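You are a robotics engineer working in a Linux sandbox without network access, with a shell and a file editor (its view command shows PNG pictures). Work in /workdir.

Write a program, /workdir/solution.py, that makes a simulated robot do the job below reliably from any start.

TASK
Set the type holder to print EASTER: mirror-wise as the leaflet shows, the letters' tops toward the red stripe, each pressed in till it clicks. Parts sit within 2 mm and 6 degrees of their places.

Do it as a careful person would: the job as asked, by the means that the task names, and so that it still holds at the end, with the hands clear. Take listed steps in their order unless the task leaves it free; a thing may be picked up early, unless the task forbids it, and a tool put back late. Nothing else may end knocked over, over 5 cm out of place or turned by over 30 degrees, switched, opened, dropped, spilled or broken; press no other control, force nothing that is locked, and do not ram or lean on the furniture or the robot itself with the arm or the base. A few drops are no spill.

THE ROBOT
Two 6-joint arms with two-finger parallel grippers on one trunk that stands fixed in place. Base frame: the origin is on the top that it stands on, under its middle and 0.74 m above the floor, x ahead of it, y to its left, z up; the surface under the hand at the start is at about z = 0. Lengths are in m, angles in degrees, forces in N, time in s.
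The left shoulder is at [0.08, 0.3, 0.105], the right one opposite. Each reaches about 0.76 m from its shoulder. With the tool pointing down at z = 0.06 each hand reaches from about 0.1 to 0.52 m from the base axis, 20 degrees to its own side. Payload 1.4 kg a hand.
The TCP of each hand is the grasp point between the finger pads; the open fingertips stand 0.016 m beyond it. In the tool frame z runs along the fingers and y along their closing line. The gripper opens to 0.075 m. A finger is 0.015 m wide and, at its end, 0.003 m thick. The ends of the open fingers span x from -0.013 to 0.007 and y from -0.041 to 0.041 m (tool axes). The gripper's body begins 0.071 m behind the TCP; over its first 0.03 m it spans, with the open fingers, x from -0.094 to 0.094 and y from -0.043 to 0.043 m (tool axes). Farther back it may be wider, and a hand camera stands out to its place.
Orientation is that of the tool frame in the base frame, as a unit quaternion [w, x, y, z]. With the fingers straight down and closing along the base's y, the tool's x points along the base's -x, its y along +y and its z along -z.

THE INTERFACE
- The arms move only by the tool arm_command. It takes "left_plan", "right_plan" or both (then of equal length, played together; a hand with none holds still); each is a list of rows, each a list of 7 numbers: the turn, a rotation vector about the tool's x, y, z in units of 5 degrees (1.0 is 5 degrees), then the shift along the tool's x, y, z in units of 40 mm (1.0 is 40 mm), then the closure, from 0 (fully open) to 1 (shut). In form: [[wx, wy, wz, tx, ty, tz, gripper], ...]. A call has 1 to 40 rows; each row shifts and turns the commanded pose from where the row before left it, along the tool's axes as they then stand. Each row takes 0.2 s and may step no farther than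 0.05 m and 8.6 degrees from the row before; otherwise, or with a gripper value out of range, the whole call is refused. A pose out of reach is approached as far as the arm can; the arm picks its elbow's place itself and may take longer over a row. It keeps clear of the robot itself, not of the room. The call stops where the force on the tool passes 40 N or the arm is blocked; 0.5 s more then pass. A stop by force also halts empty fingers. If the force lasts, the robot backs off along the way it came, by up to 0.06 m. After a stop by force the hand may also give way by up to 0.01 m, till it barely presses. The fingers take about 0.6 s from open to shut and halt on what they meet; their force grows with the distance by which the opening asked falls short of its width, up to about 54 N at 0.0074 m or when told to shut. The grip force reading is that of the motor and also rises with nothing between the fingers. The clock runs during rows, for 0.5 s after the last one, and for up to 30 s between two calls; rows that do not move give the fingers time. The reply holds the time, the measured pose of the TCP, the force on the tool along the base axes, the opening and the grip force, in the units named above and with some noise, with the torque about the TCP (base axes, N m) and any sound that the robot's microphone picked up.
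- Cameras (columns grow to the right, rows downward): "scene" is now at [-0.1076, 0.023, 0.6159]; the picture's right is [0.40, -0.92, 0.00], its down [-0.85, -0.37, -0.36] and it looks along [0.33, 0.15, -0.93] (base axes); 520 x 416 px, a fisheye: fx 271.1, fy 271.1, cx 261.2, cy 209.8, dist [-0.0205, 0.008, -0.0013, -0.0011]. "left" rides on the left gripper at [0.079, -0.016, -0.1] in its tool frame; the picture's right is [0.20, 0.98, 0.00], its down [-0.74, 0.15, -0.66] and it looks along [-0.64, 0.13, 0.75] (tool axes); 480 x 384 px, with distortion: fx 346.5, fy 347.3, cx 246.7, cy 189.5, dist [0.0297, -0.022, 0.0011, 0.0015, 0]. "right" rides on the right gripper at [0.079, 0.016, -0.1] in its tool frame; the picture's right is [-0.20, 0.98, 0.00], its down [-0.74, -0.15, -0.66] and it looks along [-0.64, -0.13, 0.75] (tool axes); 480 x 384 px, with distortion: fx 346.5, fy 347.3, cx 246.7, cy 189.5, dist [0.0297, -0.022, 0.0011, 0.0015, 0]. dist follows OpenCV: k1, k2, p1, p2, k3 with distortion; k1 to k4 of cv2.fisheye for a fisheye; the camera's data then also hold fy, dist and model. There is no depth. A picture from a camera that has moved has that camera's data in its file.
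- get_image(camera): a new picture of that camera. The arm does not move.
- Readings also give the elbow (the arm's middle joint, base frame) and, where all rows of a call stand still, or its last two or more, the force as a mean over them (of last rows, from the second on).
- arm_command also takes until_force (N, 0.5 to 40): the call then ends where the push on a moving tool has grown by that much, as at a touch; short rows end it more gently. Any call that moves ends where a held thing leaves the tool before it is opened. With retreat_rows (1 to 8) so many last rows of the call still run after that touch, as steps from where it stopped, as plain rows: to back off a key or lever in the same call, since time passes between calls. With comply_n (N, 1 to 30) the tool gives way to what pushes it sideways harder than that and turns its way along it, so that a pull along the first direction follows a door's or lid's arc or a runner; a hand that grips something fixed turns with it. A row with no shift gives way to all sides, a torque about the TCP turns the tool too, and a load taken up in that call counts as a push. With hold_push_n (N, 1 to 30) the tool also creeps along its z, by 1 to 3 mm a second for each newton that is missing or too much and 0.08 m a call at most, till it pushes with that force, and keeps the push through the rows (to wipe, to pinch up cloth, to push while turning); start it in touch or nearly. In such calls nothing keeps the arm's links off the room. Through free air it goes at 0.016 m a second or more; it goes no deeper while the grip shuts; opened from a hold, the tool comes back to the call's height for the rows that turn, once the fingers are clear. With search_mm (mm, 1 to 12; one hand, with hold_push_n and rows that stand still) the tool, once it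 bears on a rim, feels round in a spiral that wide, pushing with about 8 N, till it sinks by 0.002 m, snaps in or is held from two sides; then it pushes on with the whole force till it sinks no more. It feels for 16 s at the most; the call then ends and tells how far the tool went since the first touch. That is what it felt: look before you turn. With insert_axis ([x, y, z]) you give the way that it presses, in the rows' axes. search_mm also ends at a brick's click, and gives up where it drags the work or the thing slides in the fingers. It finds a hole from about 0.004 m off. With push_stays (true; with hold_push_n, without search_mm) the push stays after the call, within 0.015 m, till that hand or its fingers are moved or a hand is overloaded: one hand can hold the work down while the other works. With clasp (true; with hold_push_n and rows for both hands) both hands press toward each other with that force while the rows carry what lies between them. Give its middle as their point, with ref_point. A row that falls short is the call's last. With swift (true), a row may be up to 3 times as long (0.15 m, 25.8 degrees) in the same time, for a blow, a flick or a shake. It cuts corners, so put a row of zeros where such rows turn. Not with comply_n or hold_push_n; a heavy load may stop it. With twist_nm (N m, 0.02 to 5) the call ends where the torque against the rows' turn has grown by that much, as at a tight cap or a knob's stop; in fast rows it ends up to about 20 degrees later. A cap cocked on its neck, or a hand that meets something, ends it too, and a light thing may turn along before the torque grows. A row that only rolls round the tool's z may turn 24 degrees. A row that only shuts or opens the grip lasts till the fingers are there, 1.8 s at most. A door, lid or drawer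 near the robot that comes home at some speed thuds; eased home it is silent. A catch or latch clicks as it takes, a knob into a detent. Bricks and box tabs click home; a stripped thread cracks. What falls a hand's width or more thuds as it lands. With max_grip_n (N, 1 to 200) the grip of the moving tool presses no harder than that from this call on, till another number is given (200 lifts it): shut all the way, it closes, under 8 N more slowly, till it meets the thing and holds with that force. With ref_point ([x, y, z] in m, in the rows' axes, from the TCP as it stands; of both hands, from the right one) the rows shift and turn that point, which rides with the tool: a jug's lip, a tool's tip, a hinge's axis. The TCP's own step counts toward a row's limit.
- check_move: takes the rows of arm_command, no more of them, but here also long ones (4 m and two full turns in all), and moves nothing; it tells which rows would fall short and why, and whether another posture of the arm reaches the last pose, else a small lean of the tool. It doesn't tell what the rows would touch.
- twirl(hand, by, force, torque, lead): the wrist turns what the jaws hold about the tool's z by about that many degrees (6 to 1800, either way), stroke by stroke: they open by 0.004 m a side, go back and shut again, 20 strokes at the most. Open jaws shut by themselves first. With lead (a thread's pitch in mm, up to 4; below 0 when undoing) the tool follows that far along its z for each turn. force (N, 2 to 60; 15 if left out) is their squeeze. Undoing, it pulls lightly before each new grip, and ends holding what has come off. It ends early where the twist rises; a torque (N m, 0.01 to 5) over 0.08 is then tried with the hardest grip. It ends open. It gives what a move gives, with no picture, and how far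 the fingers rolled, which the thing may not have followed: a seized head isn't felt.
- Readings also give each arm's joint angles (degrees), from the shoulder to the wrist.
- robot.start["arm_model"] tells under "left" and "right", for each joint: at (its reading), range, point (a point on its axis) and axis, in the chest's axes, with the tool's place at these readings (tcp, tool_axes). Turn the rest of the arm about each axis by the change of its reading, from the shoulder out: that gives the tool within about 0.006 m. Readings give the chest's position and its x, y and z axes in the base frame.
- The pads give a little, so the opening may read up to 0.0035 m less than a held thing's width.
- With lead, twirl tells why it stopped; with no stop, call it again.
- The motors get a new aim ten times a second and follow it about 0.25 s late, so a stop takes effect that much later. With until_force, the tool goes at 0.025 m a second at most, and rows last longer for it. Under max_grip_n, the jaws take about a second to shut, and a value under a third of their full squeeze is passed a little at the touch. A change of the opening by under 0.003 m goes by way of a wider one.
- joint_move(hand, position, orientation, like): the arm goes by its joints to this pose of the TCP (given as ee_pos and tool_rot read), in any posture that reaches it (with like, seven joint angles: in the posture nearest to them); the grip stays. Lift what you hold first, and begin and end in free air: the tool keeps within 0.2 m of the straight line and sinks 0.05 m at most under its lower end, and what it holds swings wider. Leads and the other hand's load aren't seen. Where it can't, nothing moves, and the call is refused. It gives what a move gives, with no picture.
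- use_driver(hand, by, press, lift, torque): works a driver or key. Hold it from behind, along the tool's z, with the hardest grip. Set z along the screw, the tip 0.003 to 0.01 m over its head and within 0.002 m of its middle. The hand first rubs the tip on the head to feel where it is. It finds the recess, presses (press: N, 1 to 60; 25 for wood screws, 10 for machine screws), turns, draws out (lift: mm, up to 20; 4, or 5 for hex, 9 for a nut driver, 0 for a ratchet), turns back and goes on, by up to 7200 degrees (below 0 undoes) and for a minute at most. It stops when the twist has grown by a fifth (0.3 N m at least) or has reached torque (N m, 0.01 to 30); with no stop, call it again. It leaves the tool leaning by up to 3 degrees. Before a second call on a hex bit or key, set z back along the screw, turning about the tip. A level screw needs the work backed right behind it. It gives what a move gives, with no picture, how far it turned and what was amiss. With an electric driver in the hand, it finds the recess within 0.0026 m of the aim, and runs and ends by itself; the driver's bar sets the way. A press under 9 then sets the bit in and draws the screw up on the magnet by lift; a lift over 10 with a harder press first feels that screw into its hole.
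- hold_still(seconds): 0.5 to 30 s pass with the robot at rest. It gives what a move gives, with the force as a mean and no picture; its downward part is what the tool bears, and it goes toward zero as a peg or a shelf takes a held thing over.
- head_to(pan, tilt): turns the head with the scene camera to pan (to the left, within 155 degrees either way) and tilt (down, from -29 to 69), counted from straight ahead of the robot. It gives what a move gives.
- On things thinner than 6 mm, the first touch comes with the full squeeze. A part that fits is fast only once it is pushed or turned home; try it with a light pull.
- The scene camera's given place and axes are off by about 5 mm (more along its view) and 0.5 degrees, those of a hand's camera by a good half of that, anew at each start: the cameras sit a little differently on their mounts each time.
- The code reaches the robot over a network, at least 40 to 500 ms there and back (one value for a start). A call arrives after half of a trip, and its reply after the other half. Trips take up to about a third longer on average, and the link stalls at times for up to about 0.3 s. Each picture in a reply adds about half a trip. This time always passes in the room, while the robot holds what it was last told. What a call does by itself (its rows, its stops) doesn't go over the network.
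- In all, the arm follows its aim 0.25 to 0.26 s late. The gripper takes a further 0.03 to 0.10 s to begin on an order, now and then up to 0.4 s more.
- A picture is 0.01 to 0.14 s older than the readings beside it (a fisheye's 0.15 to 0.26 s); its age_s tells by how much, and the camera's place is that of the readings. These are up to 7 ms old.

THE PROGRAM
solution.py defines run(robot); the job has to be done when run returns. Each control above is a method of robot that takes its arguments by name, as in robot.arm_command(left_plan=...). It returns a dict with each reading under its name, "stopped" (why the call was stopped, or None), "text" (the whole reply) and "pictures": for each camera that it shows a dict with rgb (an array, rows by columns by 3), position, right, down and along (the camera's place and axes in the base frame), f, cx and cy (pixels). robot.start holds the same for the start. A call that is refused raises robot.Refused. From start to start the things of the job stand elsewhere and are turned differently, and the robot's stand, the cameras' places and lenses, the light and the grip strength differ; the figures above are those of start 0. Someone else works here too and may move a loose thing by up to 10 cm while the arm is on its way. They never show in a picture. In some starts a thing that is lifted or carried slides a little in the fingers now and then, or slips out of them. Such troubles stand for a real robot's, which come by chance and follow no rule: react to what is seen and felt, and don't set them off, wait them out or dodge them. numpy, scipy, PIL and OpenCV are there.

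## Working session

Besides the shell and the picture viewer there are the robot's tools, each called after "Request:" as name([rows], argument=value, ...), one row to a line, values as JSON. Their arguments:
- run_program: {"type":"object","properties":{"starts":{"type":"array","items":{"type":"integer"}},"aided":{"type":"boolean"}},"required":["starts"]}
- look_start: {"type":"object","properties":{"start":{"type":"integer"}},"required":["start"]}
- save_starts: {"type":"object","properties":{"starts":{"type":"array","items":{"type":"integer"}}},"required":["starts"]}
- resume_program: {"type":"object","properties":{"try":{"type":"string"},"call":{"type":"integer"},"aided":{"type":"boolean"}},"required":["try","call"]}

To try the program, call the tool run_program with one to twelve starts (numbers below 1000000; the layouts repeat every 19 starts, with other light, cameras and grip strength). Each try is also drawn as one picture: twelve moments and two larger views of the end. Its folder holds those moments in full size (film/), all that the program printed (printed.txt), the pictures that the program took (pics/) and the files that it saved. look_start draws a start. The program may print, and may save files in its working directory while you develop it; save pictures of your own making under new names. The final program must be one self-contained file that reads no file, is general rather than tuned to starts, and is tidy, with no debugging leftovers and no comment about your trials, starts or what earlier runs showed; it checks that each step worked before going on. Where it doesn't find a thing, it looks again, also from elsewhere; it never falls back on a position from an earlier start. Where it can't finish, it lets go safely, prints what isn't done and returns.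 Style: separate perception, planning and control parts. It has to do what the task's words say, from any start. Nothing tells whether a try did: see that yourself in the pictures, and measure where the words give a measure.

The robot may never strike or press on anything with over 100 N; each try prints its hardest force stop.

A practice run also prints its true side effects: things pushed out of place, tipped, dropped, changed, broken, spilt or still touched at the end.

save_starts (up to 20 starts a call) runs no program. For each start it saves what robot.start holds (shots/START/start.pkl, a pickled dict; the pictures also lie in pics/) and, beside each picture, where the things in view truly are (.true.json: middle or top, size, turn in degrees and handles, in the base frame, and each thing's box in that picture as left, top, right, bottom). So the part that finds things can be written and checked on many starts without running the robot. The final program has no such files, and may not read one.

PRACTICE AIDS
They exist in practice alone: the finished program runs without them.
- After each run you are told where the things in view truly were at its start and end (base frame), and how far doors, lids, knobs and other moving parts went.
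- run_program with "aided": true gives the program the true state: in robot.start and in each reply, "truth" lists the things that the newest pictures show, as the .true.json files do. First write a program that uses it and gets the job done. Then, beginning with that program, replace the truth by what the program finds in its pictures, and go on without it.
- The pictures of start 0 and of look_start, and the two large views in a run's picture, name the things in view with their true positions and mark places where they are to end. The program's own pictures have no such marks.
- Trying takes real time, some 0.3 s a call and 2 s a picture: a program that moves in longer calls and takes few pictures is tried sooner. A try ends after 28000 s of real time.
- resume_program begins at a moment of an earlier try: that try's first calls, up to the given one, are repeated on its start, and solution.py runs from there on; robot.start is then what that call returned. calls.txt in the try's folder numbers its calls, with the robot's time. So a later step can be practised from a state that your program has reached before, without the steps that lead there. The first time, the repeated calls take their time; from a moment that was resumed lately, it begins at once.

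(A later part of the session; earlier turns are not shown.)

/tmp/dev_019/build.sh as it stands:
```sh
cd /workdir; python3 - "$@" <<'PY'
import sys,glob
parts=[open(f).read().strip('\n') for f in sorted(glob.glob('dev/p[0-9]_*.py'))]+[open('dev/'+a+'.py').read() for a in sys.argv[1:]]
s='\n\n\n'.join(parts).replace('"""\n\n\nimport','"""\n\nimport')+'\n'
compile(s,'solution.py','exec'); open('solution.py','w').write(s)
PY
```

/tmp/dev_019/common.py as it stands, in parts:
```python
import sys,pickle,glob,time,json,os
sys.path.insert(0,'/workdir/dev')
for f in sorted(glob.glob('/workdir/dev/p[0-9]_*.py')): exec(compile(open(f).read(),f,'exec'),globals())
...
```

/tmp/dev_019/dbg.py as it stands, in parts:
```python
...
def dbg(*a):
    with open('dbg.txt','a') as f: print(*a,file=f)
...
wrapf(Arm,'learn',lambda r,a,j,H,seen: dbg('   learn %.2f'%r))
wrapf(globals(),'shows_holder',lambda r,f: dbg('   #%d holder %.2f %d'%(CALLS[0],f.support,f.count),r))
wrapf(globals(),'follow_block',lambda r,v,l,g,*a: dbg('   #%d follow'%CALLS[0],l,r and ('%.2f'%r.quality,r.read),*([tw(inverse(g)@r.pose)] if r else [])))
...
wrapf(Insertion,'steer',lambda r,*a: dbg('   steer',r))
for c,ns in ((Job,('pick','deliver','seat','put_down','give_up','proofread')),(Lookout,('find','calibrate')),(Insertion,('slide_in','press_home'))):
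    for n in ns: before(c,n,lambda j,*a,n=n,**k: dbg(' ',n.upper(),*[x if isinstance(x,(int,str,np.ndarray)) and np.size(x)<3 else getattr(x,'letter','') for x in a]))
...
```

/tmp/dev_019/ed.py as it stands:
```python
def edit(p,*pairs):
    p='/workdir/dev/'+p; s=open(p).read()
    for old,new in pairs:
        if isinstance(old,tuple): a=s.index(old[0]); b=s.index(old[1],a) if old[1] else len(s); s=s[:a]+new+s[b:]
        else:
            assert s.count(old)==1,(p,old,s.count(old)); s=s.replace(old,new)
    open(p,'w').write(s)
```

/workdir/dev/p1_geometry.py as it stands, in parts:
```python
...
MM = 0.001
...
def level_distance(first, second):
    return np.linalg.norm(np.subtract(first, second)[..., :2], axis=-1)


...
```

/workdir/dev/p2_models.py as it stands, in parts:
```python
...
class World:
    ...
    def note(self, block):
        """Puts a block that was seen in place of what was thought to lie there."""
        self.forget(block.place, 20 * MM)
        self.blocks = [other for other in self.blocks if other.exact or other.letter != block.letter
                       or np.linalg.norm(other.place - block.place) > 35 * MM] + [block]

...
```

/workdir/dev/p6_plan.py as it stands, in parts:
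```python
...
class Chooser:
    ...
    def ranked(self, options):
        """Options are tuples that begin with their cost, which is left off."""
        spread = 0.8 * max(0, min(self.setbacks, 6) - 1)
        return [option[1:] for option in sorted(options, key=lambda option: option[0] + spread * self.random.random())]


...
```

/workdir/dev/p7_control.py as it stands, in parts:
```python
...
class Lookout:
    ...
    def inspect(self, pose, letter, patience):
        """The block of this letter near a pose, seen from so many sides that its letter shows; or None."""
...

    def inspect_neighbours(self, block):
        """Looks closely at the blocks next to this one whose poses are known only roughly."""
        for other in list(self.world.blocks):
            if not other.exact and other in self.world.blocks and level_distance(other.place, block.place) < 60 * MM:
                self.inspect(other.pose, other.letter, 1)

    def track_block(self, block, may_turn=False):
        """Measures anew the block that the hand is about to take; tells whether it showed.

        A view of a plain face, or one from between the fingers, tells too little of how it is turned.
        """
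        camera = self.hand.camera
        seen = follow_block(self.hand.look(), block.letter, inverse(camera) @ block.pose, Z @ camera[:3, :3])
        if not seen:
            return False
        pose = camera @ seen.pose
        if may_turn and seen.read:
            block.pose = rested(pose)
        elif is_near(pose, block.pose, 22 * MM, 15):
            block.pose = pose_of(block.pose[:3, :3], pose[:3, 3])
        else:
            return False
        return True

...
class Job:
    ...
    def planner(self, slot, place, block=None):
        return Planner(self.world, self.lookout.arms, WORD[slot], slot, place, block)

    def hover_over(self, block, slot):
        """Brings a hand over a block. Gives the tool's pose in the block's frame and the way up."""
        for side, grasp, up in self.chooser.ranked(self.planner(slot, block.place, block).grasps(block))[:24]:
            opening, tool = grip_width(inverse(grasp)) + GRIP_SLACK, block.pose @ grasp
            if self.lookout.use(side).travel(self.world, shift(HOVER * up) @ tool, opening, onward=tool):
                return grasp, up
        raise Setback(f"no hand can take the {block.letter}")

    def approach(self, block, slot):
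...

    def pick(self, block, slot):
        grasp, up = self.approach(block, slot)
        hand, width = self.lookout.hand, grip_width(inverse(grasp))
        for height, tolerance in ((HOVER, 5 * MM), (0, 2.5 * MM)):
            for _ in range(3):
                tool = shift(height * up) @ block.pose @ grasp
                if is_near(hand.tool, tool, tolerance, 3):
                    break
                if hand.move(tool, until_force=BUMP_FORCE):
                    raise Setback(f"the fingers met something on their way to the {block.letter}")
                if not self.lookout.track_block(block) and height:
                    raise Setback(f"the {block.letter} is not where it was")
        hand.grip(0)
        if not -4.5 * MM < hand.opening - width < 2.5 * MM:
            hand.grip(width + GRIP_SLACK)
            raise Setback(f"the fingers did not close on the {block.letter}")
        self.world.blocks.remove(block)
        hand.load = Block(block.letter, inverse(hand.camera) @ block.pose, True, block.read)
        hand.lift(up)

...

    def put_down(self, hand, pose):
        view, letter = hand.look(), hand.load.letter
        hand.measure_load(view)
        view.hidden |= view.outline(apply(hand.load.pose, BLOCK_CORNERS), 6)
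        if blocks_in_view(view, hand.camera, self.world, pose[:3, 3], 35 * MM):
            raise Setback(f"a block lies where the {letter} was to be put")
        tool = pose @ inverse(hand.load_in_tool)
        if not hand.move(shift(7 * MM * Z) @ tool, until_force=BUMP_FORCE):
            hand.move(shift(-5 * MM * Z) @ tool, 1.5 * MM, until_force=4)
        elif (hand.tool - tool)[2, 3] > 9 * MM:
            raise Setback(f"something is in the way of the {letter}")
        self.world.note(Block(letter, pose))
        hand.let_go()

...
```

```bash
cd /workdir/dev && cat > /tmp/e2.py <<'E'
import sys; sys.path.insert(0,'/workdir/dev')
from ed import edit
edit('p7_control.py',
 (("""    def inspect_neighbours(""","""    def track_block("""),
'''    def inspect_neighbours(self, block):
        """Replaces the rough blocks next to this one by what a close look shows."""
        world = self.world
        for other in list(world.blocks):
            if other in world.blocks and not other.exact and level_distance(other.place, block.place) < 60 * MM:
                self.inspect(other.pose, other.letter, 2)
                world.blocks = [kept for kept in world.blocks if kept is not other]
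        world.note(block)

'''),
 ('''    def hover_over(self, block, slot):
        """Brings a hand over a block. Gives the tool's pose in the block's frame and the way up."""
        for side, grasp, up in self.chooser.ranked(self.planner(slot, block.place, block).grasps(block))[:24]:
''','''    def hover_over(self, block, slot):
        """Brings a hand over a block. Gives the tool's pose in the block's frame and the way up."""
        grasps = self.planner(slot, block.place, block).grasps(block)
        if not grasps:
            self.lookout.inspect_neighbours(block)
            grasps = self.planner(slot, block.place, block).grasps(block)
        for side, grasp, up in self.chooser.ranked(grasps)[:24]:
'''),
 ('''    def pick(self, block, slot):
''','''    def pick(self, block, slot):
        """Takes a block, steering the fingers by what the hand's camera sees of it."""
'''),
 ('''    def put_down(self, hand, pose):
''','''    def put_down(self, hand, pose):
        """Lowers the block till it touches and lets go, if the spot is still free."""
'''),
)
edit('dbg.py',("lambda r,f: dbg('   #%d holder","lambda r,f,**k: dbg('   #%d holder"),("(Lookout,('find','calibrate'))","(Lookout,('find','calibrate','inspect_neighbours'))"))
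E
python3 /tmp/e2.py; cd /workdir; sh dev/build.sh; awk 'length>120{print FILENAME": "FNR": "length}' dev/p[0-9]_*.py; head -20 dev/common.py; time python3 dev/t14.py 0 4 9 11 12 16 17 2>&1 | cut -c1-200; sh dev/build.sh dbg
```

```text
import sys,pickle,glob,time,json,os
sys.path.insert(0,'/workdir/dev')
for f in sorted(glob.glob('/workdir/dev/p[0-9]_*.py')): exec(compile(open(f).read(),f,'exec'),globals())
from mont import mont
np.set_printoptions(precision=2, suppress=True, linewidth=200)
def toolpose(r,h):
    w=r[h+'_tool_rot']; return pose_of(Rotation.from_quat([*w[1:],w[0]]).as_matrix(),r[h+'_ee_pos'])
def truth_of(start):
    return json.load(open(f'/workdir/shots/{start%19}/pics/000_scene.true.json'))['things']
def true_holder(start):
    t=[t for t in truth_of(start) if t['name']=='type holder'][0]
    return shift([*t['centre'][:2],0.028])@turn(Z,t['yaw'])
def draw(v,pts,I,s=1,col=(0,255,0),r=1):
    for p in v.project(pts): cv2.circle(I,(int(round((p[0]+.5)*s-.5)),int(round((p[1]+.5)*s-.5))),r,col,-1)
def bgr(v,s=1): return cv2.resize(np.clip(v.rgb[:,:,::-1],0,255).astype(np.uint8),None,fx=s,fy=s,interpolation=cv2.INTER_CUBIC)
def tw(T): return pose_twist(T)*[57.3,57.3,57.3,1e3,1e3,1e3]
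start 0
   E r(0.08,0.04 y-6 p0)>SEAT(0.27,-0.09 y0 p0)
   A r(0.19,0.09 y42 p0)>SEAT(0.27,-0.06 y90 p0)
   S r(0.18,-0.11 y38 p0)>SEAT(0.27,-0.03 y90 p0)
   T r(0.38,-0.14 y75 p0)>(0.34,-0.08 y120 p0) r(0.34,-0.08 y-60 p0)>SEAT(0.27,-0.01 y90 p0)
   E l(0.20,0.23 y-18 p7)>SEAT(0.27,0.02 y-90 p7)
   R l(0.29,0.16 y-53 p-15)>SEAT(0.27,0.05 y-90 p-15)
   7 picks 6.0s
start 4
   E r(0.38,-0.16 y89 p0)>SEAT(0.32,-0.14 y90 p0)
   A r(0.25,-0.23 y140 p7)>(0.38,-0.16 y-90 p7) r(0.38,-0.16 y0 p0)>SEAT(0.32,-0.11 y90 p0)
   S l(0.39,0.23 y-75 p-15)>SEAT(0.32,-0.08 y-90 p-15)
   T r(0.45,-0.14 y-9 p-15)>(0.42,-0.12 y-45 p-8) r(0.42,-0.12 y135 p0)>SEAT(0.32,-0.06 y90 p0)
   E r(0.38,-0.08 y-70 p0)>SEAT(0.32,-0.03 y90 p0)
   R l(0.35,0.14 y-115 p-15)>SEAT(0.32,0.00 y-90 p-15)
   8 picks 12.3s
start 9
   E r(0.23,-0.19 y-7 p0)>SEAT(0.32,-0.29 y90 p0)
   A r(0.20,-0.30 y-59 p0)>SEAT(0.32,-0.26 y90 p0)
   S r(0.43,-0.19 y-3 p-15)>(0.38,-0.20 y-45 p-8) r(0.38,-0.20 y45 p0)>SEAT(0.32,-0.23 y90 p0)
   T unseen
   E l(0.43,0.04 y-137 p0)>(0.34,-0.04 y-135 p0) r(0.34,-0.04 y45 p0)>SEAT(0.32,-0.18 y90 p0)
   R r(0.28,-0.00 y172 p7)>SEAT(0.32,-0.15 y90 p7)
   7 picks 14.6s
start 11
   E r(0.35,-0.07 y102 p0)>SEAT(0.21,-0.24 y-90 p0)
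   A r(0.28,-0.18 y113 p0)>SEAT(0.21,-0.21 y90 p0)
   S r(0.27,-0.01 y-16 p0)>SEAT(0.21,-0.18 y90 p0)
   T r(0.12,-0.10 y-42 p0)>SEAT(0.21,-0.16 y90 p0)
   E r(0.34,0.07 y145 p0)>SEAT(0.21,-0.13 y90 p0)
   R r(0.19,-0.00 y13 p0)>(0.18,-0.04 y135 p0) r(0.18,-0.04 y45 p0)>SEAT(0.21,-0.10 y90 p0)
   7 picks 8.4s
start 12
   E l(0.25,-0.12 y-149 p-7)>SEAT(0.32,-0.04 y-90 p-7)
   A r(0.17,0.10 y2 p0)>(0.18,0.08 y165 p0) r(0.18,0.08 y75 p0)>SEAT(0.32,-0.01 y90 p0)
   S r(0.22,0.14 y35 p-7)>SEAT(0.32,0.01 y90 p-7)
   T l(0.44,0.14 y-70 p-15)>SEAT(0.32,0.05 y-90 p-15)
   E r(0.43,-0.11 y129 p-7)>SEAT(0.32,0.07 y90 p-7)
   R l(0.41,0.31 y-10 p0)>(0.38,0.24 y75 p0) l(0.38,0.24 y-105 p-15)>SEAT(0.32,0.10 y-90 p-15)
   8 picks 12.7s
start 16
   E r(0.21,-0.19 y5 p0)>SEAT(0.27,-0.29 y0 p0)
   A r(0.35,-0.11 y105 p0)>SEAT(0.27,-0.26 y90 p0)
   S r(0.35,-0.30 y-60 p0)>SEAT(0.27,-0.23 y90 p0)
   T r(0.38,-0.22 y-49 p-7)>SEAT(0.27,-0.21 y90 p-7)
   E r(0.35,0.04 y98 p-7)>SEAT(0.27,-0.18 y90 p-7)
   R r(0.20,0.10 y-178 p0)>SEAT(0.27,-0.15 y90 p0)
   6 picks 8.2s
start 17
   E r(0.35,-0.07 y96 p7)>SEAT(0.21,-0.19 y-90 p7)
   A r(0.35,-0.24 y-32 p-15)>SEAT(0.21,-0.16 y90 p-15)
   S r(0.10,-0.04 y164 p-23)>(0.18,0.04 y135 p-15) l(0.17,0.05 y-45 p-45)>(0.19,0.04 y15 p30) r(0.18,0.04 y15 p0)>SEAT(0.21,-0.13 y90 p0)
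   T r(0.28,-0.12 y31 p0)>(0.30,-0.12 y-75 p0) r(0.30,-0.12 y105 p0)>SEAT(0.21,-0.11 y90 p0)
   E r(0.11,0.06 y64 p0)>SEAT(0.21,-0.08 y90 p0)
   R r(0.12,0.01 y119 p0)>(0.18,0.04 y165 p0) r(0.18,0.04 y-15 p0)>SEAT(0.21,-0.05 y90 p0)
   10 picks 11.3s
real	1m13.887s
user	1m10.076s
sys	0m3.920s
```

Request:
run_program(starts=[131,150,125,130,123,126,114,143,129,127,121,118], aided=false)

```text
start 131: the program ran to its end; ended at 613 s after 334 calls; force stops 0; side effects: none; picture: runs/020_start131/film.png
truly, at the start (base frame, m): letter e block middle [0.109, 0.061, 0.017], turned -116.0 degrees; letter a block middle [0.351, -0.244, 0.02], turned 148.0 degrees; letter s block middle [0.098, -0.041, 0.011], turned 164.0 degrees; letter t block middle [0.277, -0.123, 0.02], turned 31.0 degrees; letter e block middle [0.348, -0.071, 0.02], turned 96.0 degrees; letter r block middle [0.125, 0.009, 0.02], turned 119.0 degrees; letter y block middle [0.29, -0.335, 0.02], turned -90.0 degrees; letter stamp leaflet middle [0.493, -0.157, 0.133], turned -89.0 degrees; letter p block middle [0.195, -0.27, 0.02], turned -90.0 degrees; project board middle [0.24, -0.12, 0.003], turned -90.0 degrees; type holder middle [0.215, -0.12, 0.017], turned -90.0 degrees; egg-shaped soap middle [0.17, 0.54, 0.009], turned -170.0 degrees; glue bottle middle [0.58, -0.6, 0.088], turned -110.0 degrees; masking tape middle [0.47, -0.68, 0.013], turned 110.0 degrees
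truly, at the end (base frame, m): letter e block middle [0.215, -0.079, 0.034], turned -91.0 degrees; letter a block middle [0.214, -0.16, 0.034], turned -90.0 degrees; letter s block middle [0.214, -0.133, 0.034], turned 89.0 degrees; letter t block middle [0.215, -0.106, 0.034], turned -91.0 degrees; letter e block middle [0.214, -0.187, 0.034], turned -90.0 degrees; letter r block middle [0.215, -0.052, 0.034], turned -90.0 degrees; letter y block middle [0.29, -0.335, 0.02], turned -90.0 degrees; letter p block middle [0.195, -0.27, 0.02], turned -90.0 degrees; masking tape middle [0.47, -0.68, 0.013], turned 110.0 degrees; type holder middle [0.215, -0.119, 0.017], turned -90.0 degrees; project board middle [0.24, -0.12, 0.003], turned -90.0 degrees; glue bottle middle [0.58, -0.6, 0.088], turned -110.0 degrees; letter stamp leaflet middle [0.493, -0.157, 0.133], turned -89.0 degrees
EASTER is set: each letter clicked in and was seen in its slot.

start 150: the program ran to its end; ended at 640 s after 377 calls; force stops 0; side effects: none; picture: runs/020_start150/film.png
truly, at the start (base frame, m): letter e block middle [0.109, 0.061, 0.017], turned -116.0 degrees; letter a block middle [0.351, -0.244, 0.02], turned 148.0 degrees; letter s block middle [0.098, -0.041, 0.011], turned 164.0 degrees; letter t block middle [0.277, -0.123, 0.02], turned 31.0 degrees; letter e block middle [0.348, -0.071, 0.02], turned 96.0 degrees; letter r block middle [0.125, 0.009, 0.02], turned 119.0 degrees; letter y block middle [0.29, -0.335, 0.02], turned -90.0 degrees; letter stamp leaflet middle [0.494, -0.157, 0.133], turned -89.0 degrees; letter p block middle [0.195, -0.27, 0.02], turned -90.0 degrees; project board middle [0.24, -0.12, 0.003], turned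 -90.0 degrees; type holder middle [0.215, -0.12, 0.017], turned -90.0 degrees; egg-shaped soap middle [0.17, 0.54, 0.009], turned -170.0 degrees; glue bottle middle [0.58, -0.6, 0.088], turned -110.0 degrees; masking tape middle [0.47, -0.68, 0.013], turned 110.0 degrees
truly, at the end (base frame, m): letter e block middle [0.216, -0.079, 0.034], turned -90.0 degrees; letter a block middle [0.215, -0.16, 0.034], turned -90.0 degrees; letter s block middle [0.215, -0.133, 0.034], turned 90.0 degrees; letter t block middle [0.216, -0.106, 0.034], turned -90.0 degrees; letter e block middle [0.215, -0.187, 0.034], turned -91.0 degrees; letter r block middle [0.216, -0.052, 0.034], turned -90.0 degrees; letter y block middle [0.29, -0.335, 0.02], turned -90.0 degrees; letter p block middle [0.195, -0.27, 0.02], turned -90.0 degrees; type holder middle [0.216, -0.119, 0.017], turned -90.0 degrees; masking tape middle [0.47, -0.68, 0.013], turned 110.0 degrees; project board middle [0.24, -0.12, 0.003], turned -90.0 degrees; glue bottle middle [0.58, -0.6, 0.088], turned -110.0 degrees; letter stamp leaflet middle [0.494, -0.157, 0.133], turned -89.0 degrees
EASTER is set: each letter clicked in and was seen in its slot.

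start 125: the program ran to its end; ended at 471 s after 236 calls; force stops 0; side effects: none; picture: runs/020_start125/film.png
truly, at the start (base frame, m): letter e block middle [0.349, -0.068, 0.02], turned 102.0 degrees; letter a block middle [0.276, -0.185, 0.02], turned -67.0 degrees; letter s block middle [0.273, -0.008, 0.02], turned -16.0 degrees; letter t block middle [0.122, -0.098, 0.02], turned 138.0 degrees; letter e block middle [0.339, 0.075, 0.02], turned -35.0 degrees; letter r block middle [0.187, -0.001, 0.02], turned 103.0 degrees; letter stamp leaflet middle [0.493, -0.251, 0.133], turned -93.0 degrees; project board middle [0.24, -0.17, 0.003], turned -90.0 degrees; type holder middle [0.215, -0.17, 0.017], turned -90.0 degrees; letter y block middle [0.29, -0.385, 0.02], turned -90.0 degrees; letter p block middle [0.195, -0.32, 0.02], turned -90.0 degrees; egg-shaped soap middle [0.17, 0.49, 0.009], turned -170.0 degrees
truly, at the end (base frame, m): letter e block middle [0.213, -0.237, 0.034], turned -90.0 degrees; letter a block middle [0.214, -0.21, 0.034], turned -91.0 degrees; letter s block middle [0.214, -0.183, 0.034], turned -91.0 degrees; letter t block middle [0.214, -0.156, 0.034], turned -90.0 degrees; letter e block middle [0.215, -0.129, 0.034], turned -91.0 degrees; letter r block middle [0.215, -0.102, 0.034], turned -90.0 degrees; letter y block middle [0.29, -0.385, 0.02], turned -90.0 degrees; letter p block middle [0.195, -0.32, 0.02], turned -90.0 degrees; type holder middle [0.214, -0.169, 0.017], turned -91.0 degrees; project board middle [0.24, -0.17, 0.003], turned -90.0 degrees; letter stamp leaflet middle [0.493, -0.251, 0.133], turned -93.0 degrees; masking tape middle [0.47, -0.73, 0.013],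 turned 110.0 degrees; glue bottle middle [0.58, -0.65, 0.088], turned -110.0 degrees
EASTER is set: each letter clicked in and was seen in its slot.

start 130: the program ran to its end; ended at 360 s after 231 calls; force stops 0; side effects: none; picture: runs/020_start130/film.png
truly, at the start (base frame, m): letter e block middle [0.352, 0.04, 0.02], turned -82.0 degrees; letter a block middle [0.349, -0.113, 0.02], turned -75.0 degrees; letter s block middle [0.353, -0.299, 0.02], turned 120.0 degrees; letter t block middle [0.382, -0.225, 0.02], turned 131.0 degrees; letter e block middle [0.207, -0.188, 0.02], turned -85.0 degrees; letter r block middle [0.205, 0.104, 0.014], turned 2.0 degrees; letter stamp leaflet middle [0.553, -0.227, 0.133], turned -85.0 degrees; project board middle [0.29, -0.22, 0.003], turned -90.0 degrees; letter y block middle [0.34, -0.435, 0.02], turned -90.0 degrees; type holder middle [0.265, -0.22, 0.017], turned -90.0 degrees; letter p block middle [0.245, -0.37, 0.02], turned -90.0 degrees
truly, at the end (base frame, m): letter e block middle [0.266, -0.179, 0.034], turned -90.0 degrees; letter a block middle [0.265, -0.26, 0.034], turned -90.0 degrees; letter s block middle [0.265, -0.233, 0.034], turned -92.0 degrees; letter t block middle [0.266, -0.206, 0.034], turned -91.0 degrees; letter e block middle [0.265, -0.287, 0.034], turned -90.0 degrees; letter r block middle [0.266, -0.152, 0.034], turned -90.0 degrees; egg-shaped soap middle [0.22, 0.44, 0.009], turned -170.0 degrees; letter p block middle [0.245, -0.37, 0.02], turned -90.0 degrees; letter y block middle [0.34, -0.435, 0.02], turned -90.0 degrees; type holder middle [0.266, -0.22, 0.017], turned -90.0 degrees; project board middle [0.29, -0.22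, 0.003], turned -90.0 degrees; letter stamp leaflet middle [0.553, -0.227, 0.133], turned -85.0 degrees
EASTER is set: each letter clicked in and was seen in its slot.

start 123: the program ran to its end; ended at 415 s after 252 calls; force stops 0; side effects: none; picture: runs/020_start123/film.png
truly, at the start (base frame, m): letter e block middle [0.233, -0.194, 0.02], turned 173.0 degrees; letter a block middle [0.205, -0.297, 0.017], turned 121.0 degrees; letter s block middle [0.435, -0.188, 0.02], turned 87.0 degrees; letter e block middle [0.431, 0.04, 0.02], turned -137.0 degrees; letter r block middle [0.28, -0.005, 0.02], turned -8.0 degrees; project board middle [0.34, -0.22, 0.003], turned -90.0 degrees; type holder middle [0.315, -0.22, 0.017], turned -90.0 degrees; letter p block middle [0.295, -0.37, 0.02], turned -90.0 degrees; letter y block middle [0.39, -0.435, 0.02], turned -90.0 degrees; letter stamp leaflet middle [0.575, -0.28, 0.133], turned -91.0 degrees
truly, at the end (base frame, m): letter e block middle [0.314, -0.287, 0.034], turned -89.0 degrees; letter a block middle [0.314, -0.26, 0.034], turned -89.0 degrees; letter s block middle [0.314, -0.233, 0.034], turned -90.0 degrees; letter t block middle [0.314, -0.206, 0.034], turned -89.0 degrees; letter e block middle [0.314, -0.179, 0.034], turned -89.0 degrees; letter r block middle [0.314, -0.152, 0.034], turned -90.0 degrees; egg-shaped soap middle [0.27, 0.44, 0.009], turned -170.0 degrees; letter p block middle [0.295, -0.37, 0.02], turned -90.0 degrees; letter y block middle [0.39, -0.435, 0.02], turned -90.0 degrees; type holder middle [0.314, -0.22, 0.017], turned -90.0 degrees; project board middle [0.34, -0.22, 0.003], turned -90.0 degrees; letter stamp leaflet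 middle [0.575, -0.28, 0.133], turned -91.0 degrees
EASTER is set: each letter clicked in and was seen in its slot.

start 126: the program ran to its end; ended at 505 s after 309 calls; force stops 0; side effects: none; picture: runs/020_start126/film.png
truly, at the start (base frame, m): letter e block middle [0.433, -0.11, 0.02], turned -51.0 degrees; letter a block middle [0.173, 0.099, 0.014], turned 92.0 degrees; letter s block middle [0.225, 0.139, 0.02], turned 35.0 degrees; letter t block middle [0.444, 0.14, 0.02], turned -70.0 degrees; letter e block middle [0.247, -0.118, 0.02], turned -149.0 degrees; letter r block middle [0.414, 0.308, 0.02], turned 170.0 degrees; letter y block middle [0.39, -0.185, 0.02], turned -90.0 degrees; letter p block middle [0.295, -0.12, 0.02], turned -90.0 degrees; project board middle [0.34, 0.03, 0.003], turned -90.0 degrees; type holder middle [0.315, 0.03, 0.017], turned -90.0 degrees; masking tape middle [0.57, -0.53, 0.013], turned 110.0 degrees; glue bottle middle [0.68, -0.45, 0.088], turned -110.0 degrees; letter stamp leaflet middle [0.591, -0.003, 0.133], turned -93.0 degrees; egg-shaped soap middle [0.27, 0.69, 0.009], turned -170.0 degrees
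truly, at the end (base frame, m): letter e block middle [0.315, 0.071, 0.034], turned -90.0 degrees; letter a block middle [0.315, -0.01, 0.034], turned -90.0 degrees; letter s block middle [0.315, 0.017, 0.034], turned 90.0 degrees; letter t block middle [0.315, 0.044, 0.034], turned -90.0 degrees; letter e block middle [0.314, -0.037, 0.034], turned -91.0 degrees; letter r block middle [0.316, 0.098, 0.034], turned -90.0 degrees; letter y block middle [0.39, -0.185, 0.02], turned -90.0 degrees; letter p block middle [0.295, -0.12, 0.02], turned -90.0 degrees; masking tape middle [0.57, -0.53, 0.013], turned 110.0 degrees; type holder middle [0.315, 0.03, 0.017], turned -90.0 degrees; project board middle [0.34, 0.03, 0.003], turned -90.0 degrees
EASTER is set: each letter clicked in and was seen in its slot.

start 114: the program ran to its end; ended at 510 s after 294 calls; force stops 0; side effects: none; picture: runs/020_start114/film.png
truly, at the start (base frame, m): letter e block middle [0.199, 0.233, 0.02], turned -18.0 degrees; letter a block middle [0.19, 0.088, 0.02], turned -138.0 degrees; letter s block middle [0.185, -0.109, 0.02], turned -142.0 degrees; letter t block middle [0.376, -0.135, 0.02], turned 75.0 degrees; letter e block middle [0.084, 0.041, 0.014], turned -96.0 degrees; letter r block middle [0.29, 0.152, 0.02], turned -53.0 degrees; letter y block middle [0.34, -0.235, 0.02], turned -90.0 degrees; letter p block middle [0.245, -0.17, 0.02], turned -90.0 degrees; letter stamp leaflet middle [0.557, 0.078, 0.133], turned -93.0 degrees; glue bottle middle [0.63, -0.5, 0.088], turned -110.0 degrees; project board middle [0.29, -0.02, 0.003], turned -90.0 degrees; type holder middle [0.265, -0.02, 0.017], turned -90.0 degrees; masking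 tape middle [0.52, -0.58, 0.013], turned 110.0 degrees; egg-shaped soap middle [0.22, 0.64, 0.009], turned -170.0 degrees
truly, at the end (base frame, m): letter e block middle [0.266, 0.021, 0.034], turned -90.0 degrees; letter a block middle [0.265, -0.06, 0.034], turned -90.0 degrees; letter s block middle [0.265, -0.033, 0.034], turned -90.0 degrees; letter t block middle [0.265, -0.006, 0.034], turned -90.0 degrees; letter e block middle [0.265, -0.087, 0.034], turned -90.0 degrees; letter r block middle [0.266, 0.048, 0.034], turned -90.0 degrees; letter y block middle [0.34, -0.235, 0.02], turned -90.0 degrees; letter p block middle [0.245, -0.17, 0.02], turned -90.0 degrees; masking tape middle [0.52, -0.58, 0.013], turned 110.0 degrees; glue bottle middle [0.63, -0.5, 0.088], turned -110.0 degrees; type holder middle [0.265, -0.02, 0.017], turned -90.0 degrees
EASTER is set: each letter clicked in and was seen in its slot.

start 143: the program ran to its end; ended at 518 s after 286 calls; force stops 0; side effects: none; picture: runs/020_start143/film.png
truly, at the start (base frame, m): letter e block middle [0.352, 0.018, 0.02], turned 47.0 degrees; letter a block middle [0.248, -0.084, 0.02], turned 54.0 degrees; letter s block middle [0.386, -0.063, 0.02], turned -43.0 degrees; letter t block middle [0.142, -0.309, 0.014], turned 142.0 degrees; letter e block middle [0.228, 0.118, 0.018], turned 43.0 degrees; letter r block middle [0.346, 0.075, 0.02], turned 121.0 degrees; letter y block middle [0.39, -0.385, 0.02], turned -90.0 degrees; letter p block middle [0.295, -0.32, 0.02], turned -90.0 degrees; project board middle [0.34, -0.17, 0.003], turned -90.0 degrees; type holder middle [0.315, -0.17, 0.017], turned -90.0 degrees; letter stamp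 leaflet middle [0.582, -0.158, 0.133], turned -93.0 degrees
truly, at the end (base frame, m): letter e block middle [0.314, -0.237, 0.034], turned -91.0 degrees; letter a block middle [0.315, -0.21, 0.034], turned -91.0 degrees; letter s block middle [0.315, -0.183, 0.034], turned 88.0 degrees; letter t block middle [0.315, -0.156, 0.034], turned -91.0 degrees; letter e block middle [0.315, -0.129, 0.034], turned -90.0 degrees; letter r block middle [0.316, -0.102, 0.034], turned -90.0 degrees; egg-shaped soap middle [0.27, 0.49, 0.009], turned -170.0 degrees; letter p block middle [0.295, -0.32, 0.02], turned -90.0 degrees; letter y block middle [0.39, -0.385, 0.02], turned -90.0 degrees; type holder middle [0.315, -0.17, 0.017], turned -91.0 degrees; project board middle [0.34, -0.17, 0.003], turned -90.0 degrees
EASTER is set: each letter clicked in and was seen in its slot.

start 129: the program ran to its end; ended at 1205 s after 284 calls; force stops 0; side effects: none; picture: runs/020_start129/film.png
truly, at the start (base frame, m): letter e block middle [0.394, 0.152, 0.014], turned 144.0 degrees; letter s block middle [0.185, -0.174, 0.02], turned 68.0 degrees; letter t block middle [0.345, -0.2, 0.02], turned -19.0 degrees; letter e block middle [0.078, -0.15, 0.014], turned -26.0 degrees; letter r block middle [0.389, -0.126, 0.02], turned 170.0 degrees; letter y block middle [0.34, -0.385, 0.02], turned -90.0 degrees; letter p block middle [0.245, -0.32, 0.02], turned -90.0 degrees; project board middle [0.29, -0.17, 0.003], turned -90.0 degrees; type holder middle [0.265, -0.17, 0.017], turned -90.0 degrees; letter stamp leaflet middle [0.553, -0.072, 0.133], turned -88.0 degrees; egg-shaped soap middle [0.22, 0.49, 0.009], turned -170.0 degrees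; glue bottle middle [0.63, -0.65, 0.088], turned -110.0 degrees
truly, at the end (base frame, m): letter e block middle [0.394, 0.152, 0.014], turned 144.0 degrees; letter a block middle [0.265, -0.21, 0.034], turned -89.0 degrees; letter s block middle [0.265, -0.183, 0.034], turned 89.0 degrees; letter t block middle [0.265, -0.156, 0.034], turned -90.0 degrees; letter e block middle [0.265, -0.237, 0.034], turned -90.0 degrees; letter r block middle [0.389, -0.126, 0.02], turned 170.0 degrees; egg-shaped soap middle [0.22, 0.49, 0.009], turned -170.0 degrees; letter y block middle [0.34, -0.385, 0.02], turned -90.0 degrees; letter p block middle [0.245, -0.32, 0.02], turned -90.0 degrees; type holder middle [0.265, -0.17, 0.017], turned -90.0 degrees; project board middle [0.29, -0.17, 0.003], turned -90.0 degrees; masking tape middle [0.52, -0.73, 0.013], turned 110.0 degrees
holder where it was
Setback with the E: the left hand does not see the holder where it was
Setback with the E: the left hand does not see the holder where it was
Setback with the E: the left hand does not see the holder where it was
Setback with the E: the left hand does not see the holder where it was
Setback with the E: the left hand does not see the holder where it was
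Setback with the E: the left hand does not see the holder where it was
Setback with the E: the left hand does not see the holder where it was
Setback with the R: the left hand does not see the holder where it was
Setback with the R: the left hand does not see the holder where it was
Setback with the R: the left hand does not see the holder where it was
Setback with the R: the left hand does not see the holder where it was
Setback with the R: the left hand does not see the holder where it was
Setback with the R: the left hand does not see the holder where it was
Setback with the R: the left hand does not see the holder where it was
Setback with the R: the left hand does not see the holder where it was
Setback with the R: the left hand does not see the holder where it was
Setback with the E: the left hand does not see the holder where it was
Setback with the E: the left hand does not see the holder where it was
Setback with the E: the left hand does not see the holder where it was
Setback with the E: the left hand does not see the holder where it was
Setback with the E: the left hand does not see the holder where it was
Setback with the E: the left hand does not see the holder where it was
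Setback with the E: the left hand does not see the holder where it was
Setback with the E: the left hand does not see the holder where it was
Setback with the E: the left hand does not see the holder where it was
Setback with the R: the left hand does not see the holder where it was
Setback with the R: the left hand does not see the holder where it was
Setback with the R: the left hand does not see the holder where it was
Setback with the R: the left hand does not see the holder where it was
Setback with the R: the left hand does not see the holder where it was
Setback with the R: the left hand does not see the holder where it was
Setback with the R: the left hand does not see the holder where it was
Setback with the R: the left hand does not see the holder where it was
Setback with the R: the left hand does not see the holder where it was
Not done: letter 5 (E), not set.
Not done: letter 6 (R), not set.

start 127: the program ran to its end; ended at 2066 s after 263 calls; force stops 0; side effects: none; picture: runs/020_start127/film.png
truly, at the start (base frame, m): letter e block middle [0.185, -0.132, 0.02], turned -50.0 degrees; letter a block middle [0.156, -0.226, 0.017], turned -127.0 degrees; letter s block middle [0.384, -0.174, 0.02], turned -137.0 degrees; letter e block middle [0.353, -0.091, 0.02], turned 126.0 degrees; letter r block middle [0.185, 0.072, 0.02], turned -153.0 degrees; letter y block middle [0.34, -0.385, 0.02], turned -90.0 degrees; letter p block middle [0.245, -0.32, 0.02], turned -90.0 degrees; letter stamp leaflet middle [0.559, -0.186, 0.133], turned -97.0 degrees; project board middle [0.29, -0.17, 0.003], turned -90.0 degrees; type holder middle [0.265, -0.17, 0.017], turned -90.0 degrees; egg-shaped soap middle [0.22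, 0.49, 0.009], turned -170.0 degrees; glue bottle middle [0.63, -0.65, 0.088], turned -110.0 degrees
truly, at the end (base frame, m): letter e block middle [0.265, -0.237, 0.034], turned -90.0 degrees; letter a block middle [0.156, -0.225, 0.017], turned -127.0 degrees; letter s block middle [0.384, -0.174, 0.02], turned -137.0 degrees; letter t block middle [0.26, -0.456, 0.018], turned 57.0 degrees; letter e block middle [0.353, -0.091, 0.02], turned 126.0 degrees; letter r block middle [0.185, 0.072, 0.02], turned -153.0 degrees; egg-shaped soap middle [0.22, 0.49, 0.009], turned -170.0 degrees; letter p block middle [0.245, -0.32, 0.02], turned -90.0 degrees; letter y block middle [0.34, -0.385, 0.02], turned -90.0 degrees; type holder middle [0.265, -0.17, 0.017], turned -90.0 degrees; project board middle [0.29, -0.17, 0.003], turned -90.0 degrees; masking tape middle [0.52, -0.73, 0.013], turned 110.0 degrees; letter stamp leaflet middle [0.559, -0.186, 0.133], turned -97.0 degrees
with the S: the left hand does not see the holder where it was
Setback with the S: the left hand does not see the holder where it was
Setback with the S: the left hand does not see the holder where it was
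Setback with the S: the left hand does not see the holder where it was
Setback with the S: the left hand does not see the holder where it was
Setback with the S: the left hand does not see the holder where it was
Setback with the T: the left hand does not see the holder where it was
Setback with the T: the left hand does not see the holder where it was
Setback with the T: the left hand does not see the holder where it was
Setback with the T: the left hand does not see the holder where it was
Setback with the T: the left hand does not see the holder where it was
Setback with the T: the left hand does not see the holder where it was
Setback with the T: the left hand does not see the holder where it was
Setback with the T: the left hand does not see the holder where it was
Setback with the T: the left hand does not see the holder where it was
Setback with the E: the left hand does not see the holder where it was
Setback with the E: the left hand does not see the holder where it was
Setback with the E: the left hand does not see the holder where it was
Setback with the E: the left hand does not see the holder where it was
Setback with the E: the left hand does not see the holder where it was
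Setback with the E: the left hand does not see the holder where it was
Setback with the E: the left hand does not see the holder where it was
Setback with the E: the left hand does not see the holder where it was
Setback with the E: the left hand does not see the holder where it was
Setback with the R: the left hand does not see the holder where it was
Setback with the R: the left hand does not see the holder where it was
Setback with the R: the left hand does not see the holder where it was
Setback with the R: the left hand does not see the holder where it was
Setback with the R: the left hand does not see the holder where it was
Setback with the R: the left hand does not see the holder where it was
Setback with the R: the left hand does not see the holder where it was
Setback with the R: the left hand does not see the holder where it was
Setback with the R: the left hand does not see the holder where it was
Not done: letter 2 (A), not set.
Not done: letter 3 (S), not set.
Not done: letter 4 (T), not set.
Not done: letter 5 (E), not set.
Not done: letter 6 (R), not set.

start 121: the program ran to its end; ended at 432 s after 258 calls; force stops 0; side effects: none; picture: runs/020_start121/film.png
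truly, at the start (base frame, m): letter e block middle [0.382, 0.083, 0.02], turned 30.0 degrees; letter a block middle [0.37, -0.176, 0.02], turned 78.0 degrees; letter s block middle [0.374, -0.009, 0.02], turned -20.0 degrees; letter t block middle [0.368, -0.241, 0.02], turned -56.0 degrees; letter e block middle [0.374, -0.099, 0.02], turned -167.0 degrees; letter r block middle [0.427, 0.182, 0.016], turned 79.0 degrees; letter y block middle [0.34, -0.285, 0.02], turned -90.0 degrees; letter p block middle [0.245, -0.22, 0.02], turned -90.0 degrees; project board middle [0.29, -0.07, 0.003], turned -90.0 degrees; type holder middle [0.265, -0.07, 0.017], turned -90.0 degrees; letter stamp leaflet middle [0.556, -0.06, 0.133], turned -91.0 degrees; glue bottle middle [0.63, -0.55, 0.088], turned -110.0 degrees; egg-shaped soap middle [0.22, 0.59, 0.009], turned -170.0 degrees
truly, at the end (base frame, m): letter e block middle [0.264, -0.029, 0.034], turned -91.0 degrees; letter a block middle [0.263, -0.11, 0.034], turned -90.0 degrees; letter s block middle [0.263, -0.083, 0.034], turned -90.0 degrees; letter t block middle [0.263, -0.056, 0.034], turned -90.0 degrees; letter e block middle [0.263, -0.137, 0.034], turned -90.0 degrees; letter r block middle [0.264, -0.002, 0.034], turned -91.0 degrees; letter y block middle [0.34, -0.285, 0.02], turned -90.0 degrees; letter p block middle [0.245, -0.22, 0.02], turned -90.0 degrees; masking tape middle [0.52, -0.63, 0.013], turned 110.0 degrees; type holder middle [0.263, -0.07, 0.017], turned -90.0 degrees; project board middle [0.29, -0.07, 0.003], turned -90.0 degrees; glue bottle middle [0.63, -0.55, 0.088], turned -110.0 degrees
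EASTER is set: each letter clicked in and was seen in its slot.

start 118: the program ran to its end; ended at 554 s after 302 calls; force stops 0; side effects: none; picture: runs/020_start118/film.png
truly, at the start (base frame, m): letter e block middle [0.38, -0.159, 0.02], turned -91.0 degrees; letter a block middle [0.251, -0.229, 0.02], turned 50.0 degrees; letter s block middle [0.387, 0.224, 0.014], turned -75.0 degrees; letter t block middle [0.453, -0.145, 0.02], turned -9.0 degrees; letter e block middle [0.384, -0.078, 0.02], turned 110.0 degrees; letter r block middle [0.35, 0.138, 0.02], turned -115.0 degrees; letter y block middle [0.39, -0.285, 0.02], turned -90.0 degrees; letter p block middle [0.295, -0.22, 0.02], turned -90.0 degrees; letter stamp leaflet middle [0.595, -0.143, 0.133], turned -89.0 degrees; project board middle [0.34, -0.07, 0.003], turned -90.0 degrees; type holder middle [0.315, -0.07, 0.017], turned -90.0 degrees; egg-shaped soap middle [0.27, 0.59, 0.009], turned -170.0 degrees; glue bottle middle [0.68, -0.55, 0.088], turned -110.0 degrees; masking tape middle [0.57, -0.63, 0.013], turned 110.0 degrees
truly, at the end (base frame, m): letter e block middle [0.315, -0.029, 0.034], turned -90.0 degrees; letter a block middle [0.315, -0.11, 0.034], turned -90.0 degrees; letter s block middle [0.315, -0.083, 0.034], turned -90.0 degrees; letter t block middle [0.315, -0.056, 0.034], turned -90.0 degrees; letter e block middle [0.315, -0.137, 0.034], turned -90.0 degrees; letter r block middle [0.315, -0.002, 0.034], turned -90.0 degrees; letter p block middle [0.295, -0.22, 0.02], turned -90.0 degrees; letter y block middle [0.39, -0.285, 0.02], turned -90.0 degrees; type holder middle [0.315, -0.07, 0.017], turned -90.0 degrees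; project board middle [0.34, -0.07, 0.003], turned -90.0 degrees; masking tape middle [0.57, -0.63, 0.013], turned 110.0 degrees
Setback with the R: the R is not where it was
EASTER is set: each letter clicked in and was seen in its slot.
```

```bash
cd /workdir && for r in 129 127; do echo == $r; n=$(grep -n "does not see" runs/020_start$r/dbg.txt | head -1 | cut -d: -f1); sed -n "$((n-14)),$((n+22))p" runs/020_start$r/dbg.txt | cut -c1-330; done
```

```text
== 129
   travel left (262,-158,85 y-120 p-30) False
   travel left (249,-153,85 y-75 p-30) False
   travel left (236,-159,85 y-30 p-30) False
   travel left (238,-138,85 y-75 p-15) False
   travel left (256,-137,85 y-105 p-15) False
   travel left (259,-109,111 y-105 p-15) False
   travel left (250,-118,111 y-90 p-30) False
   travel left (236,-120,111 y-75 p-30) False
   travel left (259,-86,85 y-105 p-15) False
   travel left (212,-133,111 y-45 p-30) False
   travel left (198,-157,111 y-15 p-30) False
   travel left (170,-140,85 y-30 p-15) False
   travel left (279,-108,85 y-120 p-30) False
   travel left (226,-105,85 y-75 p-30) False
PRINT Setback with the E: the left hand does not see the holder where it was
   #207 holder 0.91 251 True
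  survey [ -91.   249.3 -171.1] True True R(369,-127) E(369,147) Y(320,-387) P(227,-322)
  CALIBRATE 
   travel left (262,-158,85 y-120 p-30) False
   travel left (249,-153,85 y-75 p-30) False
   travel left (236,-159,85 y-30 p-30) False
   travel left (238,-138,85 y-75 p-15) False
   travel left (256,-137,85 y-105 p-15) False
   travel left (259,-109,111 y-105 p-15) False
   travel left (250,-118,111 y-90 p-30) False
   travel left (236,-120,111 y-75 p-30) False
   travel left (259,-86,85 y-105 p-15) False
   travel left (212,-133,111 y-45 p-30) False
   travel left (198,-157,111 y-15 p-30) False
   travel left (170,-140,85 y-30 p-15) False
   travel left (279,-108,85 y-120 p-30) False
   travel left (226,-105,85 y-75 p-30) False
   travel left (257,-185,85 y-105 p-30) False
   travel left (243,-184,85 y-60 p-30) False
   travel left (263,-150,111 y-105 p-30) False
   travel left (259,-116,85 y-105 p-15) False
   travel left (211,-163,111 y-45 p-30) False
== 127
   travel left (276,-139,85 y-120 p-30) False
   travel left (254,-137,85 y-75 p-30) False
   travel left (237,-152,85 y-30 p-30) False
   travel left (255,-121,85 y-90 p-15) False
   travel left (226,-140,85 y-45 p-15) False
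   travel left (270,-93,111 y-105 p-15) False
   travel left (217,-109,111 y-60 p-15) False
   travel left (270,-70,85 y-105 p-15) False
   travel left (291,-107,111 y-120 p-30) False
   travel left (184,-111,85 y-45 p-15) False
   travel left (278,-124,85 y-120 p-15) False
   travel left (213,-123,111 y-45 p-30) False
   travel left (198,-153,111 y-15 p-30) False
   travel left (294,-89,85 y-120 p-30) False
PRINT Setback with the A: the left hand does not see the holder where it was
   #78 holder 0.88 441 True
  survey [ -90.   262.3 -165.2] True True T(257,-451) Y(335,-380) S(379,-165) P(240,-315) E(349,-86) R(182,74) A(150,-215)
  CALIBRATE 
   travel left (276,-139,85 y-120 p-30) False
   travel left (254,-137,85 y-75 p-30) False
   travel left (236,-152,85 y-30 p-30) False
   travel left (255,-121,85 y-90 p-15) False
   travel left (226,-140,85 y-45 p-15) False
   travel left (270,-93,111 y-105 p-15) False
   travel left (217,-109,111 y-60 p-15) False
   travel left (270,-70,85 y-105 p-15) False
   travel left (291,-107,111 y-120 p-30) False
   travel left (184,-111,85 y-45 p-15) False
   travel left (278,-124,85 y-120 p-15) False
   travel left (213,-123,111 y-45 p-30) False
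   travel left (198,-153,111 y-15 p-30) False
   travel left (294,-89,85 y-120 p-30) False
   travel left (269,-167,85 y-105 p-30) False
   travel left (247,-171,85 y-60 p-30) False
   travel left (270,-100,85 y-105 p-15) False
   travel left (221,-109,85 y-75 p-15) False
   travel left (184,-141,85 y-45 p-15) False
```

```bash
cd /workdir && cat dev/ov2.py | head -30; for r in 129 127; do echo == $r; grep -n -E "travel left.*True|survey|CALIB| l [0-9]+ " runs/020_start$r/dbg.txt | head -12 | cut -c1-200;  n=$(grep -n "travel left.*False" runs/020_start$r/dbg.txt | head -1 | cut -d: -f1); sed -n "$((n-10)),$((n+1))p" runs/020_start$r/dbg.txt | cut -c1-250; done; grep -c "check:" runs/020_start129/dbg.txt runs/020_start127/dbg.txt
```

```text
from common import *
@functools.cache
def load(run):
    log=sum([pickle.load(open(f,'rb')) for f in sorted(glob.glob(f'/workdir/runs/{run}/log[0-9]*.pkl'))],[])
    for e in log:
        if 'pic' in e: e['pic']['rgb']=cv2.imdecode(e['pic']['rgb'],1)
    return pickle.load(open(f'/workdir/runs/{run}/start.pkl','rb')),log
def entry(log,n): return [e for e in log if e['n']==n and e['side']!='truth'][0]
def world_of(e): return World(**{**e['world'],'blocks':[Block(**b) for b in e['world']['blocks']]})
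def view_of(e):
    v=View(e['pic'],e['white']); hide_hand(v,e['tool'],e['opening']+0.002); return v
def crop(I,c,s,h=200):
    x,y=int(c[0]*s),int(c[1]*s); I=cv2.copyMakeBorder(I,h,h,h,h,0); x=np.clip(x,0,I.shape[1]-2*h); y=np.clip(y,0,I.shape[0]-2*h); return I[y:y+2*h,x:x+2*h].copy()
if __name__=='__main__':
    # RUN:n:letter ...
    ims=[]; s=3
    for a in sys.argv[1:]:
        run,n,l=a.split(':'); st,log=load(run); e=entry(log,int(n)); v=view_of(e); I=bgr(v,s); w=world_of(e)
        if e['load'] and e['load']['letter']==l: P=e['load']['pose']
        else:
            tool=e['camera']@e['tool']; bs=[b for b in w.blocks if b.letter==l]; P=inverse(e['camera'])@min(bs,key=lambda b:np.linalg.norm(b.place-tool[:3,3])).pose
        b=fit_block(v,l,P,8); print(a,b and (round(b.quality,2),b.read,tw(inverse(P)@b.pose)))
        draw(v,apply(P,block_edges(l,P).points),I,s,(255,0,0))
        if b: draw(v,apply(b.pose,block_edges(l,b.pose).points),I,s)
        I=crop(I,v.project(P[:3,3]),s,170); cv2.putText(I,n,(3,16),0,0.6,(0,0,255),2); ims.append(I)
    mont(ims,'/workdir/view/m.png',4)
== 129
5:    #3 5s l 5  (403,299,144 y0 p1) F [-1.2, -0.1, -1.1] gap 75.1 
8:  survey [ -90.2  249.6 -171.3] True True A(212,-401) R(369,-129) E(369,145) Y(323,-385) T(326,-201) P(227,-320) E(57,-150) S(166,-174)
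9:  CALIBRATE 
87:  survey [ -90.4  249.7 -171.4] True True R(369,-129) A(212,-401) E(369,145) Y(323,-385) T(326,-201) P(227,-320) S(166,-174)
163:  survey [ -90.4  249.7 -171.3] True True R(372,-129) E(369,145) Y(320,-387) T(326,-201) P(227,-320) S(166,-174)
219:  survey [ -90.6  249.6 -171.2] True True E(369,145) R(369,-129) Y(320,-387) T(326,-201) P(227,-322)
291:  survey [ -90.8  249.3 -171.1] True True R(369,-129) E(369,145) Y(323,-385) P(227,-322)
300:  CALIBRATE 
401:  survey [ -91.   249.3 -171.1] True True R(369,-127) E(369,147) Y(320,-387) P(227,-322)
402:  CALIBRATE 
503:  survey [ -90.9  249.3 -171.1] True True R(369,-129) E(369,145) Y(320,-387) P(227,-322)
504:  CALIBRATE 
== 127
5:    #3 5s l 5  (396,296,146 y0 p1) F [-1.3, 0.1, -0.9] gap 75.2 
8:  survey [ -89.9  262.1 -165. ] True True T(257,-451) Y(335,-380) S(379,-165) P(240,-315) E(349,-86) E(179,-128) R(182,74) A(150,-215)
9:  CALIBRATE 
82:  survey [ -90.1  262.4 -165.2] True True T(257,-451) Y(335,-380) S(379,-165) P(240,-315) E(349,-86) R(182,74) A(150,-215)
94:  survey [ -90.   262.3 -165.2] True True T(257,-451) Y(335,-380) S(379,-165) P(240,-315) E(349,-86) R(182,74) A(150,-215)
104:  CALIBRATE 
205:  survey [ -90.   262.3 -165.2] True True T(257,-451) Y(335,-380) S(379,-165) P(240,-315) E(349,-86) R(182,74) A(150,-215)
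206:  CALIBRATE 
307:  survey [ -90.   262.3 -165.2] True True T(257,-451) Y(335,-380) S(379,-165) P(240,-315) E(349,-86) R(182,74) A(150,-215)
308:  CALIBRATE 
409:  survey [ -90.   262.3 -165.2] True True T(257,-451) Y(335,-380) S(379,-165) P(240,-315) E(349,-86) R(182,74) A(150,-215)
410:  CALIBRATE 
runs/020_start129/dbg.txt:5
runs/020_start127/dbg.txt:2sed: invalid option -- '6'
Usage: sed [OPTION]... {script-only-if-no-other-script} [input-file]...

  -n, --quiet, --silent
                 suppress automatic printing of pattern space
      --debug
                 annotate program execution
  -e script, --expression=script
                 add the script to the commands to be executed
  -f script-file, --file=script-file
                 add the contents of script-file to the commands to be executed
  --follow-symlinks
                 follow symlinks when processing in place
  -i[SUFFIX], --in-place[=SUFFIX]
                 edit files in place (makes backup if SUFFIX supplied)
  -l N, --line-length=N
                 specify the desired line-wrap length for the 'l' command
  --posix
                 disable all GNU extensions.
  -E, -r, --regexp-extended
                 use extended regular expressions in the script
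                 (for portability use POSIX -E).
  -s, --separate
                 consider files as separate rather than as a single,
                 continuous long stream.
      --sandbox
                 operate in sandbox mode (disable e/r/w commands).
  -u, --unbuffered
                 load minimal amounts of data from the input files and flush
                 the output buffers more often
  -z, --null-data
                 separate lines by NUL characters
      --help     display this help and exit
      --version  output version information and exit

If no -e, --expression, -f, or --file option is given, then the first
non-option argument is taken as the sed script to interpret.  All
remaining arguments are names of input files; if no input files are
specified, then the standard input is read.

GNU sed home page: <https://www.gnu.org/software/sed/>.
General help using GNU software: <https://www.gnu.org/gethelp/>.
sed: invalid option -- '6'
Usage: sed [OPTION]... {script-only-if-no-other-script} [input-file]...

  -n, --quiet, --silent
                 suppress automatic printing of pattern space
      --debug
                 annotate program execution
  -e script, --expression=script
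                 add the script to the commands to be executed
  -f script-file, --file=script-file
                 add the contents of script-file to the commands to be executed
  --follow-symlinks
                 follow symlinks when processing in place
  -i[SUFFIX], --in-place[=SUFFIX]
                 edit files in place (makes backup if SUFFIX supplied)
  -l N, --line-length=N
                 specify the desired line-wrap length for the 'l' command
  --posix
                 disable all GNU extensions.
  -E, -r, --regexp-extended
                 use extended regular expressions in the script
                 (for portability use POSIX -E).
  -s, --separate
                 consider files as separate rather than as a single,
                 continuous long stream.
      --sandbox
                 operate in sandbox mode (disable e/r/w commands).
  -u, --unbuffered
                 load minimal amounts of data from the input files and flush
                 the output buffers more often
  -z, --null-data
                 separate lines by NUL characters
      --help     display this help and exit
      --version  output version information and exit

If no -e, --expression, -f, or --file option is given, then the first
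non-option argument is taken as the sed script to interpret.  All
remaining arguments are names of input files; if no input files are
specified, then the standard input is read.

GNU sed home page: <https://www.gnu.org/software/sed/>.
General help using GNU software: <https://www.gnu.org/gethelp/>.
```

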